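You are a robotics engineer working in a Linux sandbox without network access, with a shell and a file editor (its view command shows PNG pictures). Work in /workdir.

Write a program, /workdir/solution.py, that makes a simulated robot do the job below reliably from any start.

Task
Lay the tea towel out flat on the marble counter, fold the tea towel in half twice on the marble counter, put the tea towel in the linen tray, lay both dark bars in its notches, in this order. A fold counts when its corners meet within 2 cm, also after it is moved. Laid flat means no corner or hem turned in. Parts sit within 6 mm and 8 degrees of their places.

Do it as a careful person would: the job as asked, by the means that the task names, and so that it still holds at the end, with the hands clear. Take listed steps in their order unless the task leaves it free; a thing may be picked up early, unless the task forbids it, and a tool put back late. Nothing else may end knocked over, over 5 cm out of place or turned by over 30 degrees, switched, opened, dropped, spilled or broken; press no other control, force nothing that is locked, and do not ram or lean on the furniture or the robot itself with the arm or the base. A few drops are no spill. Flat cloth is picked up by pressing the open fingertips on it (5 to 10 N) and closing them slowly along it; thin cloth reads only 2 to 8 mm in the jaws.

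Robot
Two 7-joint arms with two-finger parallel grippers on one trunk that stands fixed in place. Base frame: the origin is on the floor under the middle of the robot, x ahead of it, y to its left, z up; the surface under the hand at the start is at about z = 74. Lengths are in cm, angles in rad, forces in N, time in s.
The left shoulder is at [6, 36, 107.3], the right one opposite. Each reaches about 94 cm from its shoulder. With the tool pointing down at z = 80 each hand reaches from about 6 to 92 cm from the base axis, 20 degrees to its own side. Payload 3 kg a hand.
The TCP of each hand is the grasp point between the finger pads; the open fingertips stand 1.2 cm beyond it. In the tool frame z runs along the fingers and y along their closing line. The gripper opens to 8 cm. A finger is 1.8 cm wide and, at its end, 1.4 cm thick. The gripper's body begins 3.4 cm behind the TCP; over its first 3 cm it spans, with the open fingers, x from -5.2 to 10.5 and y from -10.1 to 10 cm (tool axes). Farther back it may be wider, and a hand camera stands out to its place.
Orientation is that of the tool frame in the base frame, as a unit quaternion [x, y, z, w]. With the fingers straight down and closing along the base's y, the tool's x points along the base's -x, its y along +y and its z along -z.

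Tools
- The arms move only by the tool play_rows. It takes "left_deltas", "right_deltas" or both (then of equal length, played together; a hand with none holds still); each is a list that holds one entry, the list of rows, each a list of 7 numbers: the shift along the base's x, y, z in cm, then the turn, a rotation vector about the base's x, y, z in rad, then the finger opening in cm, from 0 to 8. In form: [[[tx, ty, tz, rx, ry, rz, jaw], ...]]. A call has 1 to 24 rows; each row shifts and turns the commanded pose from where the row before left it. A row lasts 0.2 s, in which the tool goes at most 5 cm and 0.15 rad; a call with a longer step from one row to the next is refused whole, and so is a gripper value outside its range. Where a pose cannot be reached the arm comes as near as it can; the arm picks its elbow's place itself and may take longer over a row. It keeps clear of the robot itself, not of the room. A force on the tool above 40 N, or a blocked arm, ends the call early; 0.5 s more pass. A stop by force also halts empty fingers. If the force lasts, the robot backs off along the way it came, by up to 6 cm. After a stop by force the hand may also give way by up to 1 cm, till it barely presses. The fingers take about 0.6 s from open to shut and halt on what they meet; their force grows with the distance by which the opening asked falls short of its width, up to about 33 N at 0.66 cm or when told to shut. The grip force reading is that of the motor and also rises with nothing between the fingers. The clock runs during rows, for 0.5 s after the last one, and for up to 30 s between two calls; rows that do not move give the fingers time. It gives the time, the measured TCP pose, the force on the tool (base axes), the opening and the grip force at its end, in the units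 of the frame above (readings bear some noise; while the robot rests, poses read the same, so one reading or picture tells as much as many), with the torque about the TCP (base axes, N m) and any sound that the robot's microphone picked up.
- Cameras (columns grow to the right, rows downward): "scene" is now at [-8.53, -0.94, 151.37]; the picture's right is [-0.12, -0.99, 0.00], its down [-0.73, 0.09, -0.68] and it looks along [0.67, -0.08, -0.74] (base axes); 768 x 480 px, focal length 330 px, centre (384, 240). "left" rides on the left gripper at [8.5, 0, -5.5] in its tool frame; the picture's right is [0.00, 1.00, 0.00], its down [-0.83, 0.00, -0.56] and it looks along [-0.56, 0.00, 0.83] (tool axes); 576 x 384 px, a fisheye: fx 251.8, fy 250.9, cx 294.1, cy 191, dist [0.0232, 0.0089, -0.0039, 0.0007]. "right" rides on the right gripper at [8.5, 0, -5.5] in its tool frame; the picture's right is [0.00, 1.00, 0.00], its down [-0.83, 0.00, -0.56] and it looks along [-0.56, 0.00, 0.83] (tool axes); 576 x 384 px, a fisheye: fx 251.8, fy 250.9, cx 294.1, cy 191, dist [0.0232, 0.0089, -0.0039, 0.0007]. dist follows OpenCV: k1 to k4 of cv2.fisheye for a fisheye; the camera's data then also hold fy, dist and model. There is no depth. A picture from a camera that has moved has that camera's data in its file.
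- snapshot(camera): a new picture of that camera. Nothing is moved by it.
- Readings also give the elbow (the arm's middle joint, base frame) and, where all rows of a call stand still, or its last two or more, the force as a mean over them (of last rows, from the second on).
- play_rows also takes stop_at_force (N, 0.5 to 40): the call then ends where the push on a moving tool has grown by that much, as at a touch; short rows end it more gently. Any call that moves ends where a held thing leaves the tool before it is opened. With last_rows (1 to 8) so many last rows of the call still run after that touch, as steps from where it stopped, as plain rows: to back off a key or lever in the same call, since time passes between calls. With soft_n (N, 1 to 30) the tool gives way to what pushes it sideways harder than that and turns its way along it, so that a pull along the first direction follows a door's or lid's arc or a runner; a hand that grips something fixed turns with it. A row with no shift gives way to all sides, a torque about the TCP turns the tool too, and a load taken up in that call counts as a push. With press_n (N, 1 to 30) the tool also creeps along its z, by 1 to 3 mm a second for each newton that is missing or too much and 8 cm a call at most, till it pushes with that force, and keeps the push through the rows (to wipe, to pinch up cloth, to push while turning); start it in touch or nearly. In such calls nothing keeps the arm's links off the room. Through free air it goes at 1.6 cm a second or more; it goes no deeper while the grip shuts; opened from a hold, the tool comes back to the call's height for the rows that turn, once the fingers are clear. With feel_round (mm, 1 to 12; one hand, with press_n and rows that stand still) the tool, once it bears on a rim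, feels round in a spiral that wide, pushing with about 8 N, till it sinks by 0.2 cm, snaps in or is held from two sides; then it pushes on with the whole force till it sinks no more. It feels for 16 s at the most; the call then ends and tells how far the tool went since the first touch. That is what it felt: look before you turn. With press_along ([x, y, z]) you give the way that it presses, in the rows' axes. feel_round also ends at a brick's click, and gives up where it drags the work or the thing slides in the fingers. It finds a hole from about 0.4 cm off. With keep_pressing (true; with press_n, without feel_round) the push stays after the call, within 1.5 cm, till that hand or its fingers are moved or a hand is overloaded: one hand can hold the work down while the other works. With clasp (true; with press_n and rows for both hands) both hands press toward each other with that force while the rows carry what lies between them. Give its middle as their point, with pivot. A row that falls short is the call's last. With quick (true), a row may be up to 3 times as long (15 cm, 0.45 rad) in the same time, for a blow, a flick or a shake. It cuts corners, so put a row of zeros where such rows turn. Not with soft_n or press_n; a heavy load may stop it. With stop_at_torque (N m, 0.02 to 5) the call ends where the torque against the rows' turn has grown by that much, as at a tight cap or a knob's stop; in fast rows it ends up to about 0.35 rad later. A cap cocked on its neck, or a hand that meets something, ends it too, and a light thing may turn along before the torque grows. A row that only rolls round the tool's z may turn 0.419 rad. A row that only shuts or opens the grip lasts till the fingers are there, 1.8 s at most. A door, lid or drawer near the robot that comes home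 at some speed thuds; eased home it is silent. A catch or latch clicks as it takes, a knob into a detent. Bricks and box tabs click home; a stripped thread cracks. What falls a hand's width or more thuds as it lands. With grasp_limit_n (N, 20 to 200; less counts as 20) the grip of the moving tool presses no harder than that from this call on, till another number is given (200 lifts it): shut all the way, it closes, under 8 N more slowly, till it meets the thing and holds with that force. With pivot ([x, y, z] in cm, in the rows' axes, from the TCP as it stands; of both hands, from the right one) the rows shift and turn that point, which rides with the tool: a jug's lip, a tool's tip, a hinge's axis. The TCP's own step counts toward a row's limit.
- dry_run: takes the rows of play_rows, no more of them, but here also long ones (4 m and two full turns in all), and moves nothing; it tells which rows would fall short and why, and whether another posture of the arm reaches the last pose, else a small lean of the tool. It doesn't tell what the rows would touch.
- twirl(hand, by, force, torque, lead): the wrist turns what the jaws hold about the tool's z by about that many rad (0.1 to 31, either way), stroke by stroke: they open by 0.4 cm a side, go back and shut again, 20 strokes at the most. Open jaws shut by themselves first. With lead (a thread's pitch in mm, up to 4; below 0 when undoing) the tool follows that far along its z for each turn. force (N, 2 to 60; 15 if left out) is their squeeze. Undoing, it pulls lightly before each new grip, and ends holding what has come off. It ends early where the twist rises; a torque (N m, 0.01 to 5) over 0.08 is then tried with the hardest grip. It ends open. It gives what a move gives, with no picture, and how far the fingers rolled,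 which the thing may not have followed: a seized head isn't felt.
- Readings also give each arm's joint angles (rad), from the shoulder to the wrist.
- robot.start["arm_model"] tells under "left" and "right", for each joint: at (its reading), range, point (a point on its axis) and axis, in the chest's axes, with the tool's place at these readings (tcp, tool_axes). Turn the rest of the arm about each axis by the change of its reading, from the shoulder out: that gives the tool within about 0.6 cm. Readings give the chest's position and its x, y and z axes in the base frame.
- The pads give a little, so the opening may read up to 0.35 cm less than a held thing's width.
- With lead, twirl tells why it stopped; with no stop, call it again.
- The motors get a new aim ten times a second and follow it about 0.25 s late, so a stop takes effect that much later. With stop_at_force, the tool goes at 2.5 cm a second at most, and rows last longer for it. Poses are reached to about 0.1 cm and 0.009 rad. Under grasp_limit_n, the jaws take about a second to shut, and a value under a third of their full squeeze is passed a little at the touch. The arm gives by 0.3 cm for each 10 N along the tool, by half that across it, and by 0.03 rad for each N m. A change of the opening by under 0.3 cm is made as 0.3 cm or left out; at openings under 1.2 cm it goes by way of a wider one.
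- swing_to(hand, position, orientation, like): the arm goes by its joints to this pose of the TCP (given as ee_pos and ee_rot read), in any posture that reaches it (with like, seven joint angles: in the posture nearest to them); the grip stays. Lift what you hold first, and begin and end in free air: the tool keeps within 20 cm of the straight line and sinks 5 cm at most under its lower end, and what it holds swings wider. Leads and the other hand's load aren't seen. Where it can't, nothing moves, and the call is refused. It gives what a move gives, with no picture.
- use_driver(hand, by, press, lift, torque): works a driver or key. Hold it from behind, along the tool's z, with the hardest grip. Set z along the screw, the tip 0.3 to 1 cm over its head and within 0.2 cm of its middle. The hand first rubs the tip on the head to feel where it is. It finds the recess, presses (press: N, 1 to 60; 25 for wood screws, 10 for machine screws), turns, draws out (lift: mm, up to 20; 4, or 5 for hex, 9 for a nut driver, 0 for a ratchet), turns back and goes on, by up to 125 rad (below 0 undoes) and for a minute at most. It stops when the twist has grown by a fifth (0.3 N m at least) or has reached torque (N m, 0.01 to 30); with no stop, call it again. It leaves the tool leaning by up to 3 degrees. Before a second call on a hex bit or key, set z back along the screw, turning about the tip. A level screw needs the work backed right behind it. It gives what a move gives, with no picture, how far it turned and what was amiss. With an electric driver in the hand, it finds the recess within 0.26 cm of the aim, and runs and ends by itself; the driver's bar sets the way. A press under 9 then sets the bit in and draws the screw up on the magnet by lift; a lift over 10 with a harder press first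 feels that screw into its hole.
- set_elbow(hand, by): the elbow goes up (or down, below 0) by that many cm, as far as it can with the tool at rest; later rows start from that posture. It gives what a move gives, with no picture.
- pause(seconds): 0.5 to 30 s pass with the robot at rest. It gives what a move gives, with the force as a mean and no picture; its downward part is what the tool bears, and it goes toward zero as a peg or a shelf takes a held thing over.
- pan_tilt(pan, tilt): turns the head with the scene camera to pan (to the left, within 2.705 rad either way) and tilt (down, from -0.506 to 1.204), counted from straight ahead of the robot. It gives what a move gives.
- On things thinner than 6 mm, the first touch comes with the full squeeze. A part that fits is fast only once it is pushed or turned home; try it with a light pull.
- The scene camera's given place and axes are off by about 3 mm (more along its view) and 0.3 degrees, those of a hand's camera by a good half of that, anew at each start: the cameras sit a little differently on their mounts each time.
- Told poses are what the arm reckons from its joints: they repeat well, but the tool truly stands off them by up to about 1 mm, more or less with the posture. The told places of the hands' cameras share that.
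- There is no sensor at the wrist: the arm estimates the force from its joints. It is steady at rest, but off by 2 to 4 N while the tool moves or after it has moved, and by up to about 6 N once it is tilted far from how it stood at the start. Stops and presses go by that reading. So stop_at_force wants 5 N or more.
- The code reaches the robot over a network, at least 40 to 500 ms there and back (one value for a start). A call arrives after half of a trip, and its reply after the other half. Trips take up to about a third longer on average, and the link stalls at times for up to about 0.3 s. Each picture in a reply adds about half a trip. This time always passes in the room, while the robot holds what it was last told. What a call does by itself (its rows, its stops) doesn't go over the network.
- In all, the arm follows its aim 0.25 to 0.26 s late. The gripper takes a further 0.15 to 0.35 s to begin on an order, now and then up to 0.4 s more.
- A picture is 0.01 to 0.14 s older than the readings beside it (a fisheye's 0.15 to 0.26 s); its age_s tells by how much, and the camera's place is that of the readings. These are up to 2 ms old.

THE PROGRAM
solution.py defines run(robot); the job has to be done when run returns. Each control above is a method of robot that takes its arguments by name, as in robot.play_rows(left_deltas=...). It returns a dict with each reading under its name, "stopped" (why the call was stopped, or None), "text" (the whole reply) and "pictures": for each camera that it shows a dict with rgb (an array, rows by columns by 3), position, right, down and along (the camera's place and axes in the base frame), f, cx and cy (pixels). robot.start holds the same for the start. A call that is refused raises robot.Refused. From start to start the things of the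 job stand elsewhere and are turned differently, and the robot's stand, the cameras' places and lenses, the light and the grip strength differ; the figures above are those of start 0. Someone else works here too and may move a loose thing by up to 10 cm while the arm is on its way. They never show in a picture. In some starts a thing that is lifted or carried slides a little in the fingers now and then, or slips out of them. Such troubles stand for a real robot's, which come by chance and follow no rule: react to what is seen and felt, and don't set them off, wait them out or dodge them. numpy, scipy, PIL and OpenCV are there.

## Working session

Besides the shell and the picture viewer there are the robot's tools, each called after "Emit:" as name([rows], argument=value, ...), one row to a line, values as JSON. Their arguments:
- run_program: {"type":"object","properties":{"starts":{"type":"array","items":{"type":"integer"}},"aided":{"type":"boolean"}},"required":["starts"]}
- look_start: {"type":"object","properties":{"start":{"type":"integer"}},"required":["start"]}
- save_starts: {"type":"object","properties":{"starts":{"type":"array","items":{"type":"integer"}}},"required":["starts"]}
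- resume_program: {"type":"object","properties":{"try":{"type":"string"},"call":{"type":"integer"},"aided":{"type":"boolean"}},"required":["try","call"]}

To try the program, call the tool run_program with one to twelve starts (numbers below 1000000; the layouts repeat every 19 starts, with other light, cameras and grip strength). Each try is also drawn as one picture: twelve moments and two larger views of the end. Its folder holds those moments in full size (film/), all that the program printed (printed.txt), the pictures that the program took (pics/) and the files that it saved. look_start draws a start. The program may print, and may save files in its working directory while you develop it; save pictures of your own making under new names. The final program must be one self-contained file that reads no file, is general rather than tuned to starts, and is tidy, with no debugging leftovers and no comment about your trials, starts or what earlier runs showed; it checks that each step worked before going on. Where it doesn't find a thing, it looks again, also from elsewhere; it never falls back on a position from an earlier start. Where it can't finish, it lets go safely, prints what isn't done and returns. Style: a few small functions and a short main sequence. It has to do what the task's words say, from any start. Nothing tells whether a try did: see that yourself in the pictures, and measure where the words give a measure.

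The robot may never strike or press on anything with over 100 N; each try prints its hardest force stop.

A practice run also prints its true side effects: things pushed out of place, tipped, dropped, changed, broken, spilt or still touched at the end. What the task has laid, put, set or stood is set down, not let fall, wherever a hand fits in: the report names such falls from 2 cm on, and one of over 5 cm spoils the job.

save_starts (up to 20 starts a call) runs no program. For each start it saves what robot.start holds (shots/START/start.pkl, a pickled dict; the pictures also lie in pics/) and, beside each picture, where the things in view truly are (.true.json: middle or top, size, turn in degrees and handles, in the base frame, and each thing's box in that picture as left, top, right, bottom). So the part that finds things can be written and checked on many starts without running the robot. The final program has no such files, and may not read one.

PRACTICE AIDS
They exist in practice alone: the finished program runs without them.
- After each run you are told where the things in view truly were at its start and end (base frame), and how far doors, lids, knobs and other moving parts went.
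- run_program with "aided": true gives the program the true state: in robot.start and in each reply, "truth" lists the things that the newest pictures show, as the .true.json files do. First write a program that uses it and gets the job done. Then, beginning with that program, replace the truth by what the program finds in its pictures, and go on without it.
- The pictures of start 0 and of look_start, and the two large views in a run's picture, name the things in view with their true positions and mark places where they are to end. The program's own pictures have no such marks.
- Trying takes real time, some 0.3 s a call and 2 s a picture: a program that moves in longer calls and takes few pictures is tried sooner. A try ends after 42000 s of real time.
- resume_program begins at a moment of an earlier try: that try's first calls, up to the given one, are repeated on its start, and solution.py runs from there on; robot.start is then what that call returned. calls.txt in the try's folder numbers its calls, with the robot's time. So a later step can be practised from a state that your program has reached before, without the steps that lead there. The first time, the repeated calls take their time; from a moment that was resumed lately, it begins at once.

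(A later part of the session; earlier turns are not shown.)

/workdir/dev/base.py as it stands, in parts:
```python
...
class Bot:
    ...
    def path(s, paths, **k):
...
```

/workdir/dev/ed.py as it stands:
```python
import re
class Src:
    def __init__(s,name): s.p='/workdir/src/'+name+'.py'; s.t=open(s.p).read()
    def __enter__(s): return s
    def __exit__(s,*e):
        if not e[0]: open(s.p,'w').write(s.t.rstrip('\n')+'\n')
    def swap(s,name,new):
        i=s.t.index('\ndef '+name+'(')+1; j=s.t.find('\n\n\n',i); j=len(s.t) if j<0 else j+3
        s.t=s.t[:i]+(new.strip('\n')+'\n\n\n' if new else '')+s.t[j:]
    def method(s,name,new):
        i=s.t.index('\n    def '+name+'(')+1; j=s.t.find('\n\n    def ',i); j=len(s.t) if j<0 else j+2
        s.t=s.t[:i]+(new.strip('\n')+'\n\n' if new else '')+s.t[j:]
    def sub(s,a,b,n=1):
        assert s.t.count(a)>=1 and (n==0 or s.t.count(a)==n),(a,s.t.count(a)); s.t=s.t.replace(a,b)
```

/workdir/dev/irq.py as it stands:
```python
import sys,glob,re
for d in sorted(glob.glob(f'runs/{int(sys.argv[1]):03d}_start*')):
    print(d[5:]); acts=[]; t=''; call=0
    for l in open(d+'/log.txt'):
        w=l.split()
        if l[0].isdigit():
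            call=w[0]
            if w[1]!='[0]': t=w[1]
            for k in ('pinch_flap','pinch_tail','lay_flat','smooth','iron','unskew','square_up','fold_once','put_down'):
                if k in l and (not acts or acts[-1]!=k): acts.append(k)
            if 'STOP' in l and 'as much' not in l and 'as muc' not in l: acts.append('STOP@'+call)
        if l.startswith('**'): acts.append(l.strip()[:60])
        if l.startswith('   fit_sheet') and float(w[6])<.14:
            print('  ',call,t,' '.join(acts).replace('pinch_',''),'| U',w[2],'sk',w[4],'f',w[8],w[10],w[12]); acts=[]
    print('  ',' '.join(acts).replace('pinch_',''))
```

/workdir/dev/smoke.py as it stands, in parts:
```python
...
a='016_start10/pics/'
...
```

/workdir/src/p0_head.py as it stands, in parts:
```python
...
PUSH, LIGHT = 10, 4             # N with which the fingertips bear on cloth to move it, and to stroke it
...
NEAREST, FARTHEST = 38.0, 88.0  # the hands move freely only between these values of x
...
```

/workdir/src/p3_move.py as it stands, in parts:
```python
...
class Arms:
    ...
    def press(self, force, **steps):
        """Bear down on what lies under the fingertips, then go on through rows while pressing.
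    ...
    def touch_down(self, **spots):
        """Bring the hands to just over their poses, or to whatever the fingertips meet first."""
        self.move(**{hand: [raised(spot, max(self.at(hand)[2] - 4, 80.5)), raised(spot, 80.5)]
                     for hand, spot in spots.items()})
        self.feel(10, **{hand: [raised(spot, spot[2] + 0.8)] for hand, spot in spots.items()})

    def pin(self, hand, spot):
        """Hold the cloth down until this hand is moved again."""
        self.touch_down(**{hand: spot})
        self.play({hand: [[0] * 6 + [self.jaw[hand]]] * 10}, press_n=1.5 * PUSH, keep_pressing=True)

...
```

```bash
cd /workdir && for s in 1007 1009 1013 1017 1019 1020 1024; do echo == $s; grep "stroke_hem>press" runs/096_start$s/log.txt | cut -c1-130; done; echo; for s in 1028 1039 1041 1046; do echo == $s; grep "stroke_hem>pin [LR]" runs/097_start$s/log.txt | cut -c1-130; done; python dev/irq.py 96 | cut -c1-200 | grep -B1 "iron" | grep -v "^--" | head -40
```

```text
== 1007
146 [383] iron>stroke_hem>press R[51.6,-4.0,75.4] F[0,-1,15] o5.04 Jr[0.2,0.7,0.4,2.1,-0.6,0.4,1.0]
163 [416] iron>stroke_hem>press L[50.9,19.9,75.4] F[-2,2,12] o0.0 Jl[0.7,0.5,-0.3,2.4,0.5,0.3,-0.0]
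186 [466] iron>stroke_hem>press R[70.0,-3.8,75.4] F[-3,-1,14] o7.96 Jr[0.2,1.0,0.4,1.4,-0.5,0.8,0.7]
203 [502] iron>stroke_hem>press L[70.0,20.5,75.4] F[0,0,12] o0.0 Jl[0.6,0.9,-0.4,1.7,0.5,0.6,-0.0]
== 1009
115 [286] iron>stroke_hem>press R[45.4,2.6,75.3] F[-5,-3,16] o5.02 Jr[0.5,0.6,0.2,2.2,-0.3,0.4,1.0]
132 [317] iron>stroke_hem>press L[45.3,26.4,75.3] F[-3,3,24] o0.0 Jl[0.7,0.4,-0.3,2.6,0.8,0.2,-0.3]
155 [361] iron>stroke_hem>press R[66.0,3.0,75.4] F[-3,0,16] o7.98 Jr[0.4,1.0,0.2,1.4,-0.2,0.8,0.7]
172 [394] iron>stroke_hem>press L[65.0,27.0,75.3] F[-2,-1,16] o0.0 Jl[0.7,0.8,-0.5,2.0,0.7,0.6,-0.3]
== 1013
152 [361] iron>stroke_hem>press R[44.7,-2.1,75.4] F[-1,-4,14] o5.0 Jr[0.5,0.6,0.2,2.3,-0.3,0.3,1.0]
169 [391] iron>stroke_hem>press L[46.0,21.8,75.4] F[-5,3,28] o0.0 Jl[0.4,0.4,-0.0,2.6,0.1,0.1,0.3]
192 [438] iron>stroke_hem>press R[65.5,-4.8,75.4] F[-1,-3,12] o7.99 Jr[0.4,0.8,0.1,1.7,-0.1,0.6,0.6]
209 [470] iron>stroke_hem>press L[66.0,19.3,75.4] F[-1,1,14] o0.0 Jl[0.3,0.7,-0.1,1.9,0.1,0.5,0.2]
== 1017
151 [368] iron>stroke_hem>press R[50.5,6.2,75.4] F[-2,-1,17] o5.03 Jr[0.3,0.8,0.4,1.9,-0.6,0.6,1.1]
168 [398] iron>stroke_hem>press L[51.8,30.4,75.4] F[1,-1,10] o0.0 Jl[0.7,0.5,-0.4,2.4,0.8,0.3,-0.4]
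191 [442] iron>stroke_hem>press R[70.2,4.6,75.4] F[-2,-3,15] o8.0 Jr[0.3,1.2,0.4,1.1,-0.4,0.9,0.7]
208 [475] iron>stroke_hem>press L[71.0,28.8,75.4] F[-4,2,15] o0.0 Jl[0.5,0.9,-0.4,1.7,0.6,0.7,-0.2]
== 1019
150 [387] iron>stroke_hem>press R[47.1,6.2,75.5] F[0,-3,16] o8.0 Jr[0.4,0.7,0.4,2.0,-0.5,0.5,1.2]
167 [422] iron>stroke_hem>press L[47.3,30.1,75.4] F[2,1,8] o0.0 Jl[0.1,0.4,0.0,2.6,-0.1,0.1,0.2]
191 [473] iron>stroke_hem>press R[59.6,6.6,75.6] F[-2,-3,15] o8.0 Jr[0.4,0.9,0.3,1.6,-0.4,0.7,0.9]
208 [506] iron>stroke_hem>press L[63.4,30.6,75.4] F[-3,1,14] o0.0 Jl[0.0,0.6,0.1,2.1,-0.1,0.4,0.2]
== 1020
142 [334] iron>stroke_hem>press R[54.5,8.1,75.4] F[-1,-3,13] o5.0 Jr[0.5,0.8,0.2,1.7,-0.3,0.6,0.9]
159 [364] iron>stroke_hem>press L[55.3,31.7,75.3] F[-4,1,16] o0.0 Jl[0.4,0.5,-0.2,2.4,0.4,0.3,-0.2]
182 [406] iron>stroke_hem>press R[75.9,5.9,76.0] F[-2,0,13] o8.0 Jr[0.5,1.3,0.1,0.9,-0.2,0.8,0.6]
199 [437] iron>stroke_hem>press L[75.8,30.0,75.3] F[-2,0,12] o0.0 Jl[0.3,0.9,-0.2,1.5,0.3,0.7,-0.1]
== 1024
168 [398] iron>stroke_hem>press R[43.2,2.1,75.4] F[1,-3,12] o7.98 Jr[0.5,0.6,0.2,2.2,-0.4,0.4,1.1]
185 [428] iron>stroke_hem>press L[43.4,25.5,75.4] F[1,1,16] o0.0 Jl[0.8,0.4,-0.3,2.6,0.8,0.2,-0.4]
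208 [473] iron>stroke_hem>press R[65.4,0.7,75.3] F[-1,-4,13] o8.01 Jr[0.4,0.9,0.2,1.5,-0.2,0.7,0.7]
225 [502] iron>stroke_hem>press L[65.4,24.5,75.4] F[0,0,10] o0.0 Jl[0.8,0.8,-0.6,1.9,0.8,0.6,-0.3]

== 1028
96 [209] iron>stroke_hem>pin R[46.2,-0.4,75.4] F[-1,-1,15] o5.0 Jr[0.3,0.6,0.3,2.2,-0.5,0.4,1.1]
113 [241] iron>stroke_hem>pin L[45.1,23.8,75.4] F[-3,-1,16] o0.0 Jl[0.3,0.4,0.0,2.6,-0.0,0.1,0.3]
136 [291] iron>stroke_hem>pin R[66.4,0.4,75.4] F[-1,0,15] o7.99 Jr[0.3,1.0,0.3,1.5,-0.4,0.7,0.8]
153 [325] iron>stroke_hem>pin L[65.2,24.4,75.4] F[0,1,15] o0.0 Jl[0.2,0.7,0.0,2.0,-0.0,0.5,0.2]
== 1039
58 [132] iron>stroke_hem>pin R[53.3,5.5,75.3] F[-1,-3,16] o5.0 Jr[0.4,0.8,0.3,1.8,-0.4,0.6,1.0]
75 [162] iron>stroke_hem>pin L[53.8,29.6,75.4] F[-1,2,16] o0.0 Jl[0.1,0.5,0.1,2.4,-0.1,0.2,0.2]
98 [205] iron>stroke_hem>pin R[75.3,4.3,75.5] F[-3,-2,15] o8.0 Jr[0.4,1.3,0.2,0.9,-0.2,0.9,0.6]
115 [238] iron>stroke_hem>pin L[75.4,28.6,75.4] F[-3,3,15] o0.0 Jl[0.1,0.9,0.1,1.5,-0.1,0.7,0.1]
== 1041
59 [124] iron>stroke_hem>pin R[54.1,8.8,75.4] F[-1,-2,15] o4.98 Jr[0.6,0.8,0.2,1.7,-0.2,0.6,0.9]
76 [155] iron>stroke_hem>pin L[54.0,32.4,75.3] F[-2,1,16] o0.0 Jl[0.0,0.5,0.0,2.4,-0.1,0.2,0.1]
99 [199] iron>stroke_hem>pin R[75.5,7.8,76.0] F[-3,-2,16] o8.0 Jr[0.5,1.3,0.1,0.9,-0.2,0.8,0.6]
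116 [232] iron>stroke_hem>pin L[74.9,31.7,75.3] F[-3,1,15] o0.0 Jl[0.0,0.9,0.0,1.6,-0.1,0.7,0.1]
== 1046
58 [129] iron>stroke_hem>pin R[38.6,5.6,75.4] F[-2,-2,11] o5.0 Jr[0.3,0.7,0.5,2.2,-0.7,0.4,1.4]
75 [159] iron>stroke_hem>pin L[38.7,29.8,75.4] F[-1,0,2] o0.0 Jl[0.2,0.3,-0.0,2.8,0.0,0.0,0.2] STOP stopped in row 5 (left hand): 
98 [205] iron>stroke_hem>pin R[60.0,4.8,75.4] F[-1,-2,16] o8.01 Jr[0.3,0.9,0.4,1.6,-0.5,0.7,0.9]
115 [234] iron>stroke_hem>pin L[59.8,28.9,75.2] F[-1,0,-1] o1.0 Jl[0.1,0.6,0.0,2.2,-0.0,0.4,0.1] STOP stopped in row 4 (left hand)
   142 [372] flap tail flap tail STOP@58 tail lay_flat | U 2.16 sk 0.83 f 0.24 [0.7,0.2,0.5,-0.3] [45.3,32.8,45.4,35.2]
   225 [549] iron | U 0.92 sk 0.66 f 0.24 [0.1,-0.2,0.2,-0.4] [45.2,35.2,45.0,35.8]
   117 [272] flap tail STOP@30 flap tail lay_flat | U 0.62 sk -0.68 f 0.16 [-0.1,-0.4,-0.1,-0.2] [46.2,35.6,45.7,35.1]
   iron tail ** Not done: the towel is not laid flat put_down
   111 [277] flap tail flap tail lay_flat | U 1.43 sk 0.25 f 0.37 [0.3,-0.2,-0.3,-0.3] [44.6,35.7,45.6,34.2]
   194 [436] iron | U 0.67 sk 0.14 f 0.17 [0.0,-0.1,0.0,-0.1] [45.4,35.2,44.9,35.4]
   148 [352] flap tail flap tail STOP@58 tail STOP@62 flap tail lay_flat | U 1.52 sk -1.91 f 0.40 [-0.2,0.3,-0.6,-0.1] [44.7,35.7,45.6,34.9]
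   231 [511] iron | U 1.02 sk 0.17 f 0.27 [-0.1,-0.9,-0.2,-0.5] [46.6,36.5,45.1,35.7]
   172 [402] flap tail STOP@26 tail STOP@30 flap tail STOP@57 tail STOP@85 tail STOP@119 tail lay_flat | U 1.00 sk -0.40 f 0.26 [-0.2,0.0,-0.9,-0.5] [45.4,35.9,44.9,36.0]
   iron STOP@252 iron tail ** Not done: the towel is not laid flat put_down
   149 [360] flap tail flap STOP@42 flap tail STOP@61 tail lay_flat | U 0.86 sk -0.42 f 0.14 [-1.1,-0.7,0.0,-0.4] [45.3,36.9,44.1,36.7]
   iron STOP@238 flap tail STOP@276 ** Not done: the towel is not laid flat put_down
   147 [359] flap tail STOP@35 flap tail STOP@63 tail lay_flat | U 0.85 sk -0.07 f 0.22 [0.3,0.1,0.4,0.1] [45.2,34.8,45.2,34.3]
   230 [518] iron | U 0.62 sk 0.54 f 0.16 [0.0,-0.4,0.4,-0.0] [45.1,35.0,45.0,35.1]
   146 [377] smooth | U 6.79 sk 1.35 f 0.46 [0.8,1.4,0.2,0.0] [45.6,28.2,45.2,33.1]
   231 [555] iron | U 3.88 sk 0.50 f 0.46 [0.6,1.1,0.9,0.4] [45.0,31.1,45.2,32.9]
   138 [327] flap tail flap tail lay_flat | U 2.21 sk -1.42 f 0.24 [0.1,0.2,-0.4,-0.0] [42.8,35.0,45.3,35.5]
   221 [479] iron | U 0.63 sk 0.08 f 0.17 [-0.2,-0.3,0.0,-0.7] [45.7,35.3,45.1,36.0]
   164 [389] smooth | U 0.82 sk -0.67 f 0.15 [0.0,0.3,-0.2,-0.7] [44.2,34.8,45.2,35.6]
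   248 [544] iron | U 0.63 sk -0.30 f 0.16 [-0.2,-0.4,-0.2,-0.5] [45.5,35.4,45.6,35.6]
```

```bash
cd /workdir && sed 's/ J[lr]\[[^]]*\]//g' runs/097_start1030/log.txt | grep -v "^      T" | sed -n '45,150p' | cut -c1-190
```

```text
32 [0] lay_bars>see_tray>look right
   find_boxes (28.0, 22.8) 74.0 [68.42,-42.29,-0.39]
   find_boxes (24.4, 1.6) 74.0 [51.54,-24.8,92.76] [76.45,-41.34,90.69]
33 [53] lay_bars>fetch_bar>move_bar>take_bar>move R[55.5,-24.7,88.0] F[2,0,-3] o3.15
34 [0] lay_bars>fetch_bar>move_bar>take_bar>look right
   fit_box [51.29,-24.13,92.65]
35 [58] lay_bars>fetch_bar>move_bar>take_bar>move R[51.3,-24.0,79.5] F[0,-1,-1] o3.15
36 [61] lay_bars>fetch_bar>move_bar>take_bar>feel R[51.3,-24.2,75.5] F[0,1,-1] o3.15
37 [62] lay_bars>fetch_bar>move_bar>take_bar>grip>shift R[51.3,-24.2,75.5] F[0,1,-1] o1.54
      B [74.5,-41.5,78.0,-90.0,0.0] [51.4,-24.5,74.8,-87.0,0.0]
38 [64] lay_bars>fetch_bar>move_bar>take_bar>move R[51.2,-24.1,81.4] F[0,0,0] o1.54
      B [74.5,-41.5,78.0,-90.0,0.0] [51.3,-24.4,80.8,-87.0,0.0]
39 [66] lay_bars>fetch_bar>move_bar>seat_bar>move R[62.4,-42.2,81.3] F[0,-1,-1] o1.54
      B [74.5,-41.5,78.0,-90.0,0.0] [62.5,-42.6,80.7,-90.0,0.0]
40 [68] lay_bars>fetch_bar>move_bar>seat_bar>feel R[62.5,-42.2,78.6] F[1,-1,0] o1.54 STOP stopped in row 7 (right hand): the force on the tool changed by as muc
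      B [74.5,-41.5,78.0,-90.0,0.0] [62.5,-42.5,78.0,-90.0,0.0]
41 [70] lay_bars>fetch_bar>move_bar>release>grip>shift R[62.5,-42.2,78.6] F[1,0,-1] o3.11
42 [71] lay_bars>fetch_bar>move_bar>release>rise>move R[62.4,-42.2,88.0] F[0,-1,-2] o3.11
43 [74] lay_bars>see_tray>move R[51.3,-38.1,106.0] F[1,0,-1] o7.98
44 [0] lay_bars>see_tray>look right
   find_boxes (28.0, 22.8) 74.0 [68.33,-42.0,-0.22]
45 [76] lay_bars><genexpr>>sits_well>underside>grip>shift R[51.3,-38.1,106.1] F[0,0,-2] o0.0
46 [79] lay_bars><genexpr>>sits_well>underside>move R[74.4,-42.0,83.0] F[-1,-2,-3] o0.0
47 [82] lay_bars><genexpr>>sits_well>underside>feel R[74.4,-42.0,80.0] F[0,0,0] o0.0 STOP stopped in row 14 (right hand): the force on the tool changed by as mu
48 [84] lay_bars><genexpr>>sits_well>underside>rise>move R[74.3,-42.0,88.0] F[0,0,-1] o0.0
49 [86] lay_bars><genexpr>>sits_well>move R[77.4,-42.0,90.1] F[2,0,-1] o7.94
50 [0] lay_bars><genexpr>>sits_well>look right
   bar_shift 0.5
51 [90] lay_bars><genexpr>>sits_well>move_bar>take_bar>move R[74.3,-41.6,81.7] F[-1,-1,-1] o3.11
52 [92] lay_bars><genexpr>>sits_well>move_bar>take_bar>feel R[74.4,-41.6,78.9] F[-2,0,-1] o3.11
53 [94] lay_bars><genexpr>>sits_well>move_bar>take_bar>grip>shift R[74.4,-41.6,78.9] F[-3,0,-1] o1.5
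      B [74.4,-41.5,78.0,-90.0,0.0] [62.5,-42.5,78.0,-90.0,0.0]
      Y [68.4,-42.0,76.3,-90.0]
54 [95] lay_bars><genexpr>>sits_well>move_bar>take_bar>move R[74.3,-41.5,84.7] F[1,-1,-1] o1.5
      B [74.3,-41.5,83.8,-90.0,1.0] [62.5,-42.5,78.0,-90.0,0.0]
55 [96] lay_bars><genexpr>>sits_well>move_bar>seat_bar>move R[74.3,-42.0,81.5] F[1,0,1] o1.5
      B [74.3,-42.0,80.6,-90.0,0.0] [62.5,-42.5,78.0,-90.0,0.0]
56 [98] lay_bars><genexpr>>sits_well>move_bar>seat_bar>feel R[74.4,-42.0,78.9] F[-1,0,-1] o1.5 STOP stopped in row 7 (right hand): the force on the tool changed by as muc
      B [74.4,-41.9,78.0,-90.0,0.0] [62.5,-42.5,78.0,-90.0,0.0]
57 [100] lay_bars><genexpr>>sits_well>move_bar>release>grip>shift R[74.4,-42.0,78.9] F[0,0,-1] o3.11
58 [101] lay_bars><genexpr>>sits_well>move_bar>release>rise>move R[74.3,-42.0,88.0] F[0,0,-2] o3.11
59 [104] lay_bars>see_tray>move R[51.3,-38.0,106.0] F[0,-1,-1] o8.01
60 [0] lay_bars>see_tray>look right
   find_boxes (28.0, 22.8) 74.0 [67.19,-41.91,0.19]
61 [106] lay_bars><genexpr>>sits_well>underside>grip>shift R[51.4,-38.0,106.1] F[1,-1,-1] o0.0
62 [109] lay_bars><genexpr>>sits_well>underside>move R[73.1,-41.9,83.0] F[2,0,-1] o0.0
63 [112] lay_bars><genexpr>>sits_well>underside>feel R[73.1,-41.9,80.0] F[0,0,0] o0.0 STOP stopped in row 13 (right hand): the force on the tool changed by as mu
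64 [114] lay_bars><genexpr>>sits_well>underside>rise>move R[73.1,-41.9,88.0] F[2,1,-1] o0.0
65 [116] lay_bars><genexpr>>sits_well>move R[76.2,-41.9,90.0] F[1,1,-3] o7.98
66 [0] lay_bars><genexpr>>sits_well>look right
   bar_shift 0.85
67 [120] lay_bars><genexpr>>sits_well>move_bar>take_bar>move R[73.3,-41.0,81.9] F[-1,-1,0] o3.15
68 [122] lay_bars><genexpr>>sits_well>move_bar>take_bar>feel R[73.2,-41.0,80.0] F[-1,0,2] o3.15 STOP stopped in row 10 (right hand): the force on the tool changed by as mu
** Laying a bar again: something is in the fingers' way
69 [123] lay_bars><genexpr>>sits_well>move_bar>release>grip>shift R[73.2,-41.0,80.0] F[0,1,2] o3.15
70 [124] lay_bars><genexpr>>sits_well>move_bar>release>rise>move R[73.1,-41.0,88.0] F[1,-1,-2] o3.15
71 [127] lay_bars>see_tray>move R[51.3,-30.0,106.0] F[1,0,-1] o8.01
72 [0] lay_bars>see_tray>look right
   find_boxes (28.0, 22.8) 74.0 [68.13,-41.66,0.33]
73 [130] lay_bars><genexpr>>sits_well>underside>grip>shift R[51.3,-30.0,106.0] F[0,0,-1] o0.0
74 [133] lay_bars><genexpr>>sits_well>underside>move R[74.2,-41.7,83.0] F[0,1,0] o0.0
75 [136] lay_bars><genexpr>>sits_well>underside>feel R[74.2,-41.7,80.0] F[-1,0,-1] o0.0 STOP stopped in row 14 (right hand): the force on the tool changed by as mu
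76 [137] lay_bars><genexpr>>sits_well>underside>rise>move R[74.1,-41.7,88.0] F[0,0,0] o0.0
77 [140] lay_bars><genexpr>>sits_well>move R[77.2,-41.6,90.0] F[1,0,-1] o7.98
78 [0] lay_bars><genexpr>>sits_well>look right
   bar_shift 0.25
79 [142] lay_bars><genexpr>>sits_well>underside>grip>shift R[77.2,-41.6,90.0] F[1,-1,-1] o0.0
80 [145] lay_bars><genexpr>>sits_well>underside>move R[62.1,-41.6,83.0] F[1,0,-1] o0.0
81 [148] lay_bars><genexpr>>sits_well>underside>feel R[62.1,-41.7,80.0] F[1,0,0] o0.0 STOP stopped in row 13 (right hand): the force on the tool changed by as mu
82 [150] lay_bars><genexpr>>sits_well>underside>rise>move R[62.1,-41.7,88.0] F[1,0,-2] o0.0
83 [152] lay_bars><genexpr>>sits_well>move R[65.1,-41.6,90.0] F[0,-1,-1] o7.98
84 [0] lay_bars><genexpr>>sits_well>look right
   bar_shift -0.45
85 [156] lay_bars><genexpr>>sits_well>move_bar>take_bar>move R[62.1,-42.2,81.8] F[2,-1,0] o3.11
86 [159] lay_bars><genexpr>>sits_well>move_bar>take_bar>feel R[62.2,-42.1,78.9] F[-1,0,0] o3.11
87 [160] lay_bars><genexpr>>sits_well>move_bar>take_bar>grip>shift R[62.2,-42.1,78.9] F[-1,0,-1] o1.5
      B [74.3,-41.9,78.0,-90.0,0.0] [62.2,-42.6,78.0,-90.0,0.0]
      Y [68.3,-42.0,76.3,-90.0]
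88 [161] lay_bars><genexpr>>sits_well>move_bar>take_bar>move R[62.1,-42.2,84.8] F[1,-2,-4] o1.5
      B [74.3,-41.9,78.0,-90.0,0.0] [62.1,-42.6,83.9,-90.0,1.0]
89 [163] lay_bars><genexpr>>sits_well>move_bar>seat_bar>move R[62.2,-41.7,81.3] F[0,-1,-1] o1.5
      B [74.3,-41.9,78.0,-90.0,0.0] [62.2,-42.1,80.5,-90.0,0.0]
90 [165] lay_bars><genexpr>>sits_well>move_bar>seat_bar>feel R[62.2,-41.7,78.8] F[0,-2,-2] o1.5 STOP stopped in row 7 (right hand): the force on the tool changed by as muc
      B [74.3,-41.9,78.0,-90.0,0.0] [62.2,-42.1,78.0,-90.0,0.0]
91 [166] lay_bars><genexpr>>sits_well>move_bar>release>grip>shift R[62.2,-41.7,78.8] F[0,-2,-2] o3.11
92 [167] lay_bars><genexpr>>sits_well>move_bar>release>rise>move R[62.1,-41.6,88.1] F[0,-1,-2] o3.11
93 [171] lay_bars>see_tray>move R[51.3,-46.1,105.8] F[2,1,-1] o7.94
94 [0] lay_bars>see_tray>look right
   find_boxes (28.0, 22.8) 74.0 [68.11,-42.13,0.33]
95 [172] lay_bars><genexpr>>sits_well>underside>grip>shift R[51.3,-46.0,105.9] F[2,0,-1] o0.0
96 [176] lay_bars><genexpr>>sits_well>underside>move R[74.0,-42.0,83.0] F[1,-1,0] o0.0
97 [179] lay_bars><genexpr>>sits_well>underside>feel R[74.1,-42.0,80.0] F[2,0,2] o0.0 STOP stopped in row 14 (right hand): the force on the tool changed by as mu
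98 [180] lay_bars><genexpr>>sits_well>underside>rise>move R[74.0,-42.1,88.0] F[1,0,-2] o0.0
99 [184] lay_bars><genexpr>>sits_well>move R[77.1,-42.2,90.1] F[1,0,-1] o8.01
100 [0] lay_bars><genexpr>>sits_well>look right
   bar_shift 0.13
101 [186] lay_bars><genexpr>>sits_well>underside>grip>shift R[77.1,-42.2,90.0] F[1,0,-1] o0.0
102 [189] lay_bars><genexpr>>sits_well>underside>move R[62.1,-42.2,83.0] F[0,0,-1] o0.0
103 [192] lay_bars><genexpr>>sits_well>underside>feel R[62.1,-42.1,80.0] F[1,-2,0] o0.0 STOP stopped in row 12 (right hand): the force on the tool changed by as mu
104 [193] lay_bars><genexpr>>sits_well>underside>rise>move R[62.1,-42.1,88.0] F[1,0,-2] o0.0
105 [196] lay_bars><genexpr>>sits_well>move R[65.0,-42.1,90.0] F[0,1,-1] o7.98
106 [0] lay_bars><genexpr>>sits_well>look right
   bar_shift -0.03
107 [198] overview>move R[50.4,-30.1,103.9] F[0,-1,-1] o7.98
108 [200] overview>view>move L[52.3,16.1,107.0] F[-2,0,1] o1.47
109 [0] overview>view>see_cloth>look left
```

```bash
cd /workdir && grep -h "pat>stroke>press" runs/09[1-4]*/log.txt runs/08[6-9]*/log.txt | grep -o "[LR]\[[^]]*\] F\[[^]]*\]" | head -40 | tr '\n' ' '; echo; cat src/p2_things.py; ls runs/097_start1030/pics | head -50 | tr '\n' ' '
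```

```text
L[49.8,-14.4,75.7] F[0,0,9] R[63.4,-39.8,76.4] F[-4,1,11] L[45.2,-9.3,75.6] F[-2,2,12] R[59.2,-35.0,76.5] F[-3,0,7] L[40.6,-3.9,75.8] F[-1,2,6] R[54.0,-28.8,76.7] F[0,-1,5] L[45.5,-14.1,75.7] F[0,1,10] R[59.2,-44.5,76.5] F[-1,0,6] L[55.1,-5.1,75.6] F[0,0,8] R[68.4,-29.9,76.6] F[0,-1,5] L[55.5,-0.2,75.6] F[1,0,10] R[67.8,-25.0,76.4] F[-5,0,11] L[49.9,-9.9,75.6] F[0,2,10] R[63.6,-34.4,76.5] F[-1,1,9] L[40.6,-4.5,75.6] F[-2,2,12] R[52.8,-29.6,76.4] F[-4,0,10] L[35.4,-14.6,75.6] F[-2,1,11] R[49.0,-43.8,76.5] F[-2,-1,8] L[35.5,-14.5,75.6] F[1,-1,7] R[48.2,-44.8,76.6] F[1,1,3] 
Counter = namedtuple("Counter", "front left")
Pose = namedtuple("Pose", "at angle")


def commonest(values, within=0.7):
    """The value round which most of the values gather."""
    values = np.asarray(values)
    close = np.abs(values[:, None] - values) < within
    return float(np.median(values[close[close.sum(1).argmax()]]))


def find_counter(pic):
    """The front and left edges of the marble."""
    plan = Plan(pic, (20, -80), (100, 80), TOP, res=4)
    pale = (np.abs(plan.red) < 0.13) & (np.abs(plan.yellow) < 0.1) & (plan.light > -0.85) & plan.seen
    towel = (plan.red > 0.1) & (plan.yellow < 0.2) & (plan.light + plan.red > -0.6)
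    marble = largest(plan.opened(plan.closed(pale | towel, 0.8), 4))
    if marble.sum() < 1200 * plan.res ** 2:
        return None
    front = commonest(plan.x[marble.argmax(0), 0][marble.any(0)])
    rows = marble.any(1) & (plan.x[:, 0] < front + 30)
    return Counter(front, commonest(plan.y[0, -1 - marble[:, ::-1].argmax(1)][rows]))


def find_card(pics, counter):
    """Points along the foot of the printed card at the back, from the plane in which two views of its print agree."""
    across, up = np.meshgrid(np.arange(-40, 40, 0.7), np.arange(0, 18, 0.7))

    def card(s):
        foot = np.array([s[0], counter.left - 45]) + across[..., None] * way(90 + s[1])
        return np.dstack([foot + (up * np.sin(np.radians(s[2])))[..., None] * way(s[1]),
                          TOP + up * np.cos(np.radians(s[2]))])

    def prints(s):
        views = [colours({**pic, "log": pic["log"][:250]}, card(s)) for pic in pics]
        return [np.clip(-red - yellow - 0.2, 0, 0.4) * views[0][3] * views[1][3] for _, red, yellow, _ in views]

    def discord(s):
        a, b = prints(s)
        return -(a * b).sum() / np.sqrt((a * a).sum() * (b * b).sum() + 1)

    guess = min(product(counter.front + np.arange(28, 56, 1.5), range(-24, 25, 6), (10, 25)), key=discord)
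    best = minimize(discord, guess, method="Nelder-Mead", options={"initial_simplex": guess + np.eye(4, 3) * (1, 4, 6)})
    if best.fun > -0.6:
        return []
    printed = across[np.minimum(*prints(best.x)) > 0.1]
    return card(best.x)[0, (across[0] > printed.min() - 5) & (across[0] < printed.max() + 5), :2]


def ramp(value, zero, one):
    return np.clip((value - zero) / (one - zero), 0, 1)


def like_tray(light, red, yellow):
    return ramp(yellow, 0.03, 0.25) * ramp(red, -0.1, 0.05)


def like_bar(light, red, yellow):
    return ramp(red, 0.04, 0.16) * ramp(red, 0.6, 0.45) * ramp(red - yellow, -0.02, 0.04) * ramp(light + red, -0.15, -0.3)


def like_bar_on_towel(light, red, yellow):
    return like_bar(light, red, yellow) * ramp(yellow, 0.1, 0.18) * ramp(red - yellow, 0.25, 0.17)


def outside(points, oblong, size):
    """How far points lie outside an oblong of the given pose and size."""
    return np.maximum(*[np.abs((points - oblong.at) @ way(oblong.angle + 90 * k)) - size[k] / 2 for k in (0, 1)])


Box = namedtuple("Box", "size bottom end_top side_top likeness")
TRAY_BOX = Box(TRAY, TOP, END_WALL, RIM, like_tray)


def bar_box(bottom, likeness=like_bar):
    return Box(BAR, bottom, bottom + BAR[1], bottom + BAR[1], likeness)


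def fit_box(pic, box, rough):
    """The exact pose of an oblong thing, from its outline against the background, or None."""
    along, out = np.meshgrid(np.linspace(-0.4, 0.4, 31), np.arange(-0.55, 0.6, 0.1))
    camera = [(pic["position"][:2] - rough.at) @ way(rough.angle + turn) for turn in (0, 90)]
    strips = []
    for axis, sign in product((0, 1), (-1, 1)):
        z = box.bottom if sign * camera[axis] > box.size[axis] / 2 else (box.end_top, box.side_top)[axis]
        level = [sign * (box.size[axis] / 2 + out), along * box.size[1 - axis]]
        strips.append(np.dstack([level[axis], level[1 - axis], np.full_like(out, z)]))
    spots, inside = np.vstack(strips), np.vstack([0.5 - 0.5 * np.tanh(out / 0.15)] * 4)

    def misfit(s):
        points = spots @ Rotation.from_euler("z", s[2], degrees=True).as_matrix().T + [s[0], s[1], 0]
        return np.abs(box.likeness(*colours(pic, points)[:3]) - inside).mean()

    steps = np.arange(-1.6, 1.7, 0.4)
    guess = min((np.r_[rough.at, rough.angle] + d for d in product(steps, steps, (-2, 0, 2))), key=misfit)
    best = minimize(misfit, guess, method="Nelder-Mead", options={"initial_simplex": guess + np.eye(4, 3) * (.3, .3, 1)})
    return Pose(best.x[:2], best.x[2]) if best.fun < 0.3 else None


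def find_boxes(pic, counter, box):
    """The poses of all oblong things of one kind on the right of the counter, the clearest first."""
    plan = Plan(pic, (counter.front - 4, counter.left - 125), (counter.front + 60, counter.left - 35),
                (box.bottom + box.side_top) / 2, res=3)
    alike = (box.likeness(plan.light, plan.red, plan.yellow) * plan.seen * (plan.x > counter.front + 0.2)).astype("f")
    offsets = np.moveaxis(np.mgrid[-20:20.01:1 / plan.res, -20:20.01:1 / plan.res], 0, -1)
    angles, scores = np.arange(-45, 135, 3), []
    for out in (outside(offsets, Pose(0, angle), box.size) for angle in angles):
        core, flank = np.abs(out + 0.8) < 0.7, np.abs(out - 1) < 0.4
        scores.append(cv2.filter2D(alike, -1, (core / core.sum() - 0.6 * flank / flank.sum()).astype("f")))
    score, poses = np.max(scores, 0), []
    while score.max() > 0.5:
        i, j = np.unravel_index(score.argmax(), score.shape)
        rough = Pose(np.array([plan.x[i, j], plan.y[i, j]]), angles[np.argmax([s[i, j] for s in scores])])
        score[outside(np.dstack([plan.x, plan.y]), rough, np.add(box.size, (8, 0))) < 1] = 0
        poses.append(fit_box(pic, box, rough))
    return [found for found in poses if found]


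def find_raised_bars(pic, counter, bottom):
    """The poses of bars that lie at a height, whether they shine or stand out little from the towel."""
    return (bar for likeness in (like_bar_on_towel, like_bar)
            for bar in find_boxes(pic, counter, bar_box(bottom, likeness)))


def over_tray(bar, tray):
    return outside(bar.at + np.outer(np.linspace(-0.5, 0.5, 13) * BAR[0], way(bar.angle)), tray, TRAY).min() < 0


def notch_lines(tray):
    """The poses that bars have in the far and in the near pair of notches."""
    return [Pose(tray.at + end * NOTCH * way(tray.angle), tray.angle + 90) for end in (1, -1)]


def profile(pic, line, along, z, aside=0.0):
    """Brightness, redness and yellowness along a level line."""
    across = np.multiply.outer(aside + np.linspace(-0.35, 0.35, 5), way(line.angle + 90))
    level = line.at + np.multiply.outer(along, way(line.angle)) + across[:, None]
    return np.mean(colours(pic, np.dstack([level, np.full(level.shape[:2], z)]))[:3], 1)


def bar_lies_in(pic, line):
    light, red, yellow = profile(pic, line, np.arange(-7, 7, 0.1), NOTCH_FLOOR + BAR[1], 0.3)
    return np.mean((yellow > 0.15) & (red > yellow - 0.1) & (light < -0.55)) > 0.6


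def bar_shift(pic, line):
    """How far the middle of a bar in its notches lies from the middle between the tray's walls."""
    along = np.arange(-17, 17, 0.05)

    def middle(inside, length):
        steps = np.gradient(ndimage.gaussian_filter1d(inside, 3))
        score = np.where(np.abs(along - along[:, None] - length) < 0.8, steps[:, None] - steps, 0)
        return along[list(np.unravel_index(score.argmax(), score.shape))].mean()

    seen = profile(pic, line, along, NOTCH_FLOOR + BAR[1])
    light, red, _ = seen - np.median(seen[:, np.abs(along) < 7], 1, keepdims=True)
    walls = sum(profile(pic, line, along, RIM, aside)[1:].sum(0) for aside in (-2.5, 2.5))
    return middle(-np.minimum(np.hypot(light, 2 * red), 0.8), BAR[0]) - middle(np.minimum(walls, 1.2), TRAY[1])
000_left.json 000_left.png 000_right.json 000_right.png 000_scene.json 000_scene.png 001_scene.json 001_scene.png 004_left.json 004_left.png 005_right.json 005_right.png 009_left.json 009_left.png 010_right.json 010_right.png 012_right.json 012_right.png 015_right.json 015_right.png 028_right.json 028_right.png 040_right.json 040_right.png 042_right.json 042_right.png 055_right.json 055_right.png 063_right.json 063_right.png 076_right.json 076_right.png 084_right.json 084_right.png 091_right.json 091_right.png 099_right.json 099_right.png 106_right.json 106_right.png 118_right.json 118_right.png 125_right.json 125_right.png 133_right.json 133_right.png 136_left.json 136_left.png 
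```

```bash
cd /workdir && python - <<'E'
import sys; sys.path.insert(0,'dev')
from ed import Src
with Src('p3_move') as s:
    s.method('pin','')
with Src('p4_towel') as s:
    s.sub('''        arms.pin(other, hold)
''','''        arms.touch_down(**{other: hold})
        arms.press(PUSH, **{other: [[0] * 6 + [arms.jaw[other]]] * 4})
''')
    s.sub('''                (iron if remedies > 1 and uneven < 2.5 else smooth)(arms, site, sheet)
''','''                (iron if remedies > 1 and uneven < 2.5 and site.front > NEAREST else smooth)(arms, site, sheet)
''')
E
python - <<'E'
from PIL import Image
ims=[Image.open(f'/workdir/runs/097_start1030/pics/{n}_right.png') for n in ('055','076','091','118')]
o=Image.new('RGB',(1152,768))
for i,m in enumerate(ims): o.paste(m,(576*(i%2),384*(i//2)))
o.save('/workdir/v/a.png')
E
ls dev | tr '\n' ' '; sed -n 1,60p dev/smoke.py
```

```text
S.py b1.py b2.py b3.py base.py build.sh c1.py c2.py c3.py chir.py cq.py crop.py droop.py dry.py e1.py e10.py e2.py e3.py e4.py e5.py e6.py e7.py e8.py e9.py ed.py endq.py endq2.py endv.py f1.py f1q.py f2.py f2q.py f3.py f4.py f5.py f6.py f7.py f8.py f9.py f9q.py film.py flats.pkl flats.py fq.py g1.py g2.py g3.py g4.py g5.py g6.py gapq.py gapq2.py h1.py h2.py h3.py h4.py hang.py hangq.py i1.py i2.py i3.py irq.py irz.py j.py jj.py jq.py jsite.py jv.sh jview.py k1.py l9.npy lapq.py lapq2.py last.py layq.py lays.py ll.sh m1q.py mate2.py mateq.py off1.py off10.py off2.py off3.py off4.py off5.py off6.py off7.py off8.py off9.py oq.py packv.py pics.py pinches.py pq.py pstat.py qq.py r1.py rawv.py redq.py sheet.py sites.py skq.py smoke.py smoke2.py smoke3.py smoke4.py smoke5.py smq.py spy.py stops.py story.py stripv.py swe.py swq.py t1.py t2.py t3.py t4.py t5.py t_bar.py t_card.py t_corner.py t_ear.py t_ear2.py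 t_ear3.py t_ear4.py t_edge.py t_end.py t_front.py t_l9.py t_layers.py t_left.py t_lies.py t_lies2.py t_pack.py t_rows.py t_sheet.py t_sheet2.py t_sheet3.py t_shift.py t_top.py t_tray.py tails.py tips.py tonev.py tools.py trayc.py trayv.py tri.py triq.py trq.py tt.py tuckq.py tv.py tv.sh var.sh x1.py x10.py x11.py x12.py x13.py x14.py x2.py x3.py x4.py x5.py x6.py x7.py x8.py x9.py z1.py zc.py zq.py zq2.py import sys;sys.path.insert(0,'/workdir/dev')
from tools import *
os.chdir('/tmp'); 
if os.path.exists('log.txt'): os.remove('log.txt')
exec(open('/workdir/solution.py').read())
class Fake:
    class Refused(Exception): pass
    def __init__(s):
        s.start=pickle.load(open('/workdir/shots/10/start.pkl','rb')); s.st={k:v for k,v in s.start.items() if k!='pictures'}; s.pics=[]; s.hold=0.5; s.t=0
    def play_rows(s,**k):
        n=set()
        for h in HANDS:
            if h+'_deltas' in k:
                rows=np.array(k[h+'_deltas'][0]); n.add(len(rows)); assert 1<=len(rows)<=24 and rows.shape[1]==7
                assert np.linalg.norm(rows[:,:3],axis=1).max()<=5 and np.linalg.norm(rows[:,3:6],axis=1).max()<=.15 and 0<=rows[:,6].min()<=rows[:,6].max()<=8
                s.st[h+'_ee_pos']=(np.array(s.st[h+'_ee_pos'])+rows[:,:3].sum(0)).tolist(); r=Rotation.from_quat(s.st[h+'_ee_rot'])
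                for x in rows: r=Rotation.from_rotvec(x[3:6])*r
                s.st[h+'_ee_rot']=r.as_quat().tolist(); s.st[h+'_opening']=max(rows[-1,6],s.hold)
        assert len(n)==1; s.t+=.2*n.pop()+.5
        return {**s.st,'stopped':None,'t':s.t}
    def pause(s,seconds): return {**s.st,'stopped':None}
    def snapshot(s,camera):
        p=s.pics.pop(0) if len(s.pics)>1 else s.pics[0]
        return {'pictures':{camera:load(p)}}
f=Fake(); arms=Arms(Spy(f)); site=Site(45.2,51.2,84.5,14.2)
for h in HANDS: arms.white[h]=marble_white(load(glob.glob(f'/workdir/runs/016_start10/pics/00[45]_{h}.png')[0])['rgb'])
def attempt(fn,*a,pics=None):
    if pics: f.pics=['/workdir/runs/'+p for p in pics]
    try:
        r=fn(*a); builtins.print(fn.__name__,'ok',str(r)[:100].replace('\n',' ')); return r
    except Trouble as e: builtins.print(fn.__name__,'Trouble',e)
a='016_start10/pics/'
attempt(survey,arms,pics=[a+'001_scene',a+'004_left',a+'005_right'])
cl=attempt(overview,arms,site,pics=[a+'009_left'])
attempt(spread_by_corner,arms,site,cl,pics=[a+'011_left',a+'035_right'])
attempt(shake_out,arms,site,pics=[a+'009_left'])
attempt(draw_in,arms,site,'left',Corner(np.array([45.,30]),way(-90),way(0),0))
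attempt(lay_diagonal,arms,site); attempt(pinch_mate,arms,site,pics=[a+'035_right'])
for k in range(4): attempt(lay_flat,arms,site)
for p in ('099_left',):
    cl=attempt(overview,arms,site,pics=[a+p]); sh=attempt(fit_sheet,cl,site.front)
    if sh:
        builtins.print(unevenness(sh),in_place(site,sh),slant(sh))
        attempt(spread_by_hem,arms,site,sh); attempt(fold_once,arms,site,sh)
attempt(fold_again,arms,site,-1,pics=['038_start10/pics/075_left'])
attempt(slide_to_edge,arms,site,-1,pics=['038_start10/pics/101_left'])
tray,pic=attempt(see_tray,arms,site,pics=['038_start10/pics/130_right'])
attempt(take_corners,arms,site,5.0)
for START,side in enumerate((1,-1,1)): attempt(lay_in_tray,arms,tray,side)
attempt(check_stowed,arms,site)
ROUNDS=1; f.hold=1.55
attempt(lay_bars,arms,site); attempt(sits_well,arms,notch_lines(tray)[0])
attempt(put_down,arms,site)
```

View /workdir/v/a.png

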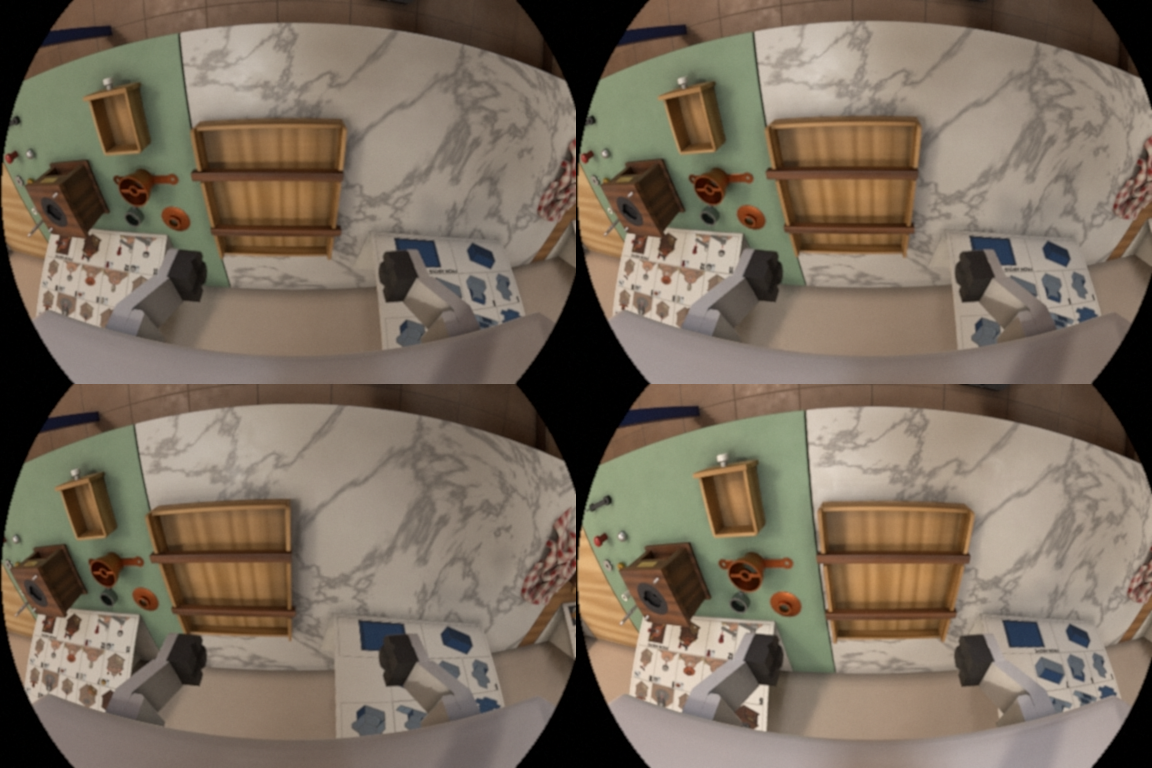

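```bash
cd /workdir && cat dev/t_tray.py | head -40; sed -n 1,60p dev/tools.py
```

```text
import sys;sys.path.insert(0,'/workdir/dev')
from tools import *
exec(''.join(open(f).read() for f in sorted(glob.glob('/workdir/src/p[012]*.py'))))
S=lambda P,at=0:[np.round(np.r_[p.at-at,p.angle],2).tolist() for p in P]
for p in sorted(glob.glob('/workdir/runs/014_start*/pics/005_right.png')):
    s=int(p.split('start')[1].split('/')[0]); F,cy=layout(s); c=load(p); pic=balanced(c,marble_white(c['rgb'])); C=Counter(F,cy+50.5)
    t=truth(s%19,'linen tray')[1]; bars=truth(s%19,'dark bar')
    print(s,S(find_boxes(pic,C,TRAY_BOX),t['centre'][:2]),[np.round(min((b.at-x['centre'][:2] for x in bars),key=np.linalg.norm),1).tolist() for b in find_boxes(pic,C,bar_box(74))])
for w,C,ps in (('runs/016_start10/pics/005_right',Counter(45.4,51.5),['038_start10/pics/130','039_start10/pics/134','040_start10/pics/130','033_start10/pics/122']),('shots/2/pics/000_right',Counter(40.4,46.5),['008_start2/pics/164','008_start2/pics/200'])):
    white=marble_white(load('/workdir/'+w)['rgb'])
    for p in ps:
        pic=balanced(load(f'/workdir/runs/{p}_right'),white); q=in_order(outline(Cloth(pic,C,75.7)),way(0)); print(p,S(find_boxes(pic,C,TRAY_BOX)),S(find_boxes(pic,C,bar_box(77.3))),sides(q).round(1))
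import cv2,numpy as np,json,pickle,glob,os,sys
def proj(c,P):
    d=np.asarray(P,float)-c['position']
    x,y,z=d@c['right'],d@c['down'],d@c['along']
    if 'dist' in c:
        r=np.maximum(np.hypot(x,y),1e-9);th=np.arctan2(r,z);k=c['dist']
        td=th*(1+k[0]*th**2+k[1]*th**4+k[2]*th**6+k[3]*th**8)
        return np.stack([c['cx']+c['f']*td*x/r,c['cy']+c['fy']*td*y/r],-1)
    return np.stack([c['cx']+c['f']*x/z,c['cy']+c['f']*y/z],-1)
def load(p):
    p=p[:-4] if p.endswith('.png') else p
    c=json.load(open(p+'.json'))
    for k in('position','right','down','along','dist'):
        if k in c:c[k]=np.array(c[k],float)
    c['rgb']=cv2.imread(p+'.png')[...,::-1].copy()
    return c
def top(c,x0,x1,y0,y1,s,z=74.1):
    X,Y=np.meshgrid(x1-np.arange(int((x1-x0)*s))/s,y1-np.arange(int((y1-y0)*s))/s,indexing='ij')
    uv=proj(c,np.stack([X,Y,np.full_like(X,z)],-1)).astype('f')
    return cv2.remap(c['rgb'][...,::-1].copy(),uv[...,0],uv[...,1],cv2.INTER_CUBIC)
def truth(i,name):
    out=[]
    for c in('scene','left','right'):
        for x in json.load(open(f'/workdir/shots/{i}/pics/000_{c}.true.json'))['things']:
            x.pop('box',None)
            if x['name']==name and x not in out: out.append(x)
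    return out
def grid(ims,n):
    h=max(i.shape[0] for i in ims);w=max(i.shape[1] for i in ims)
    ims=[cv2.copyMakeBorder(i,0,h-i.shape[0],0,w-i.shape[1],0) for i in ims]
    while len(ims)%n: ims.append(ims[0]*0)
    return np.vstack([np.hstack(ims[i:i+n]) for i in range(0,len(ims),n)])
def picpath(spec):
    """'14.1.8' -> picture of call 8 in run 14, start 1"""
    r,s,c=map(int,spec.split('.')); d=f'/workdir/runs/{r:03d}_start{s}'
    if not os.path.exists(d+'/log.txt'): return glob.glob(d.replace('/runs/','/keep/')+f'/pics/{c:03d}_*.png')[0]
    looks=[int(l.split()[0]) for l in open(d+'/log.txt') if '>look ' in l or ' look ' in l]
    ps=sorted((p for p in glob.glob(d.replace('/runs/','/keep/')+'/pics/*.png') if not os.path.basename(p).startswith('000')),key=lambda p:int(os.path.basename(p).split('_')[0]))
    return ps[len(ps)-len(looks)+looks.index(c)]
def true_corners(spec):
    r,s,c=map(int,spec.split('.')); T=None; seen=False
    if not os.path.exists(f'/workdir/runs/{r:03d}_start{s}/log.txt'): return None
    for l in open(f'/workdir/runs/{r:03d}_start{s}/log.txt'):
        if l[0].isdigit():
            if seen: break
            seen=int(l.split()[0])==c
        if l.startswith('      T'): T=np.array(eval(l.split()[1]))
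    return T
def layout(i):
    t=truth(i%19,'marble counter')[0]['top']; return t[0]-29.5,t[1]
def survey_white(spec,cam):
    r,s,c=map(int,spec.split('.'))
    ds=[d for d in sorted(glob.glob(f'/workdir/keep/*_start{s}')) if int(os.path.basename(d)[:3])<=r and glob.glob(d+f'/pics/00[45]_{cam}.png')]
    return load(glob.glob(ds[-1]+f'/pics/00[45]_{cam}.png')[0])['rgb']
```

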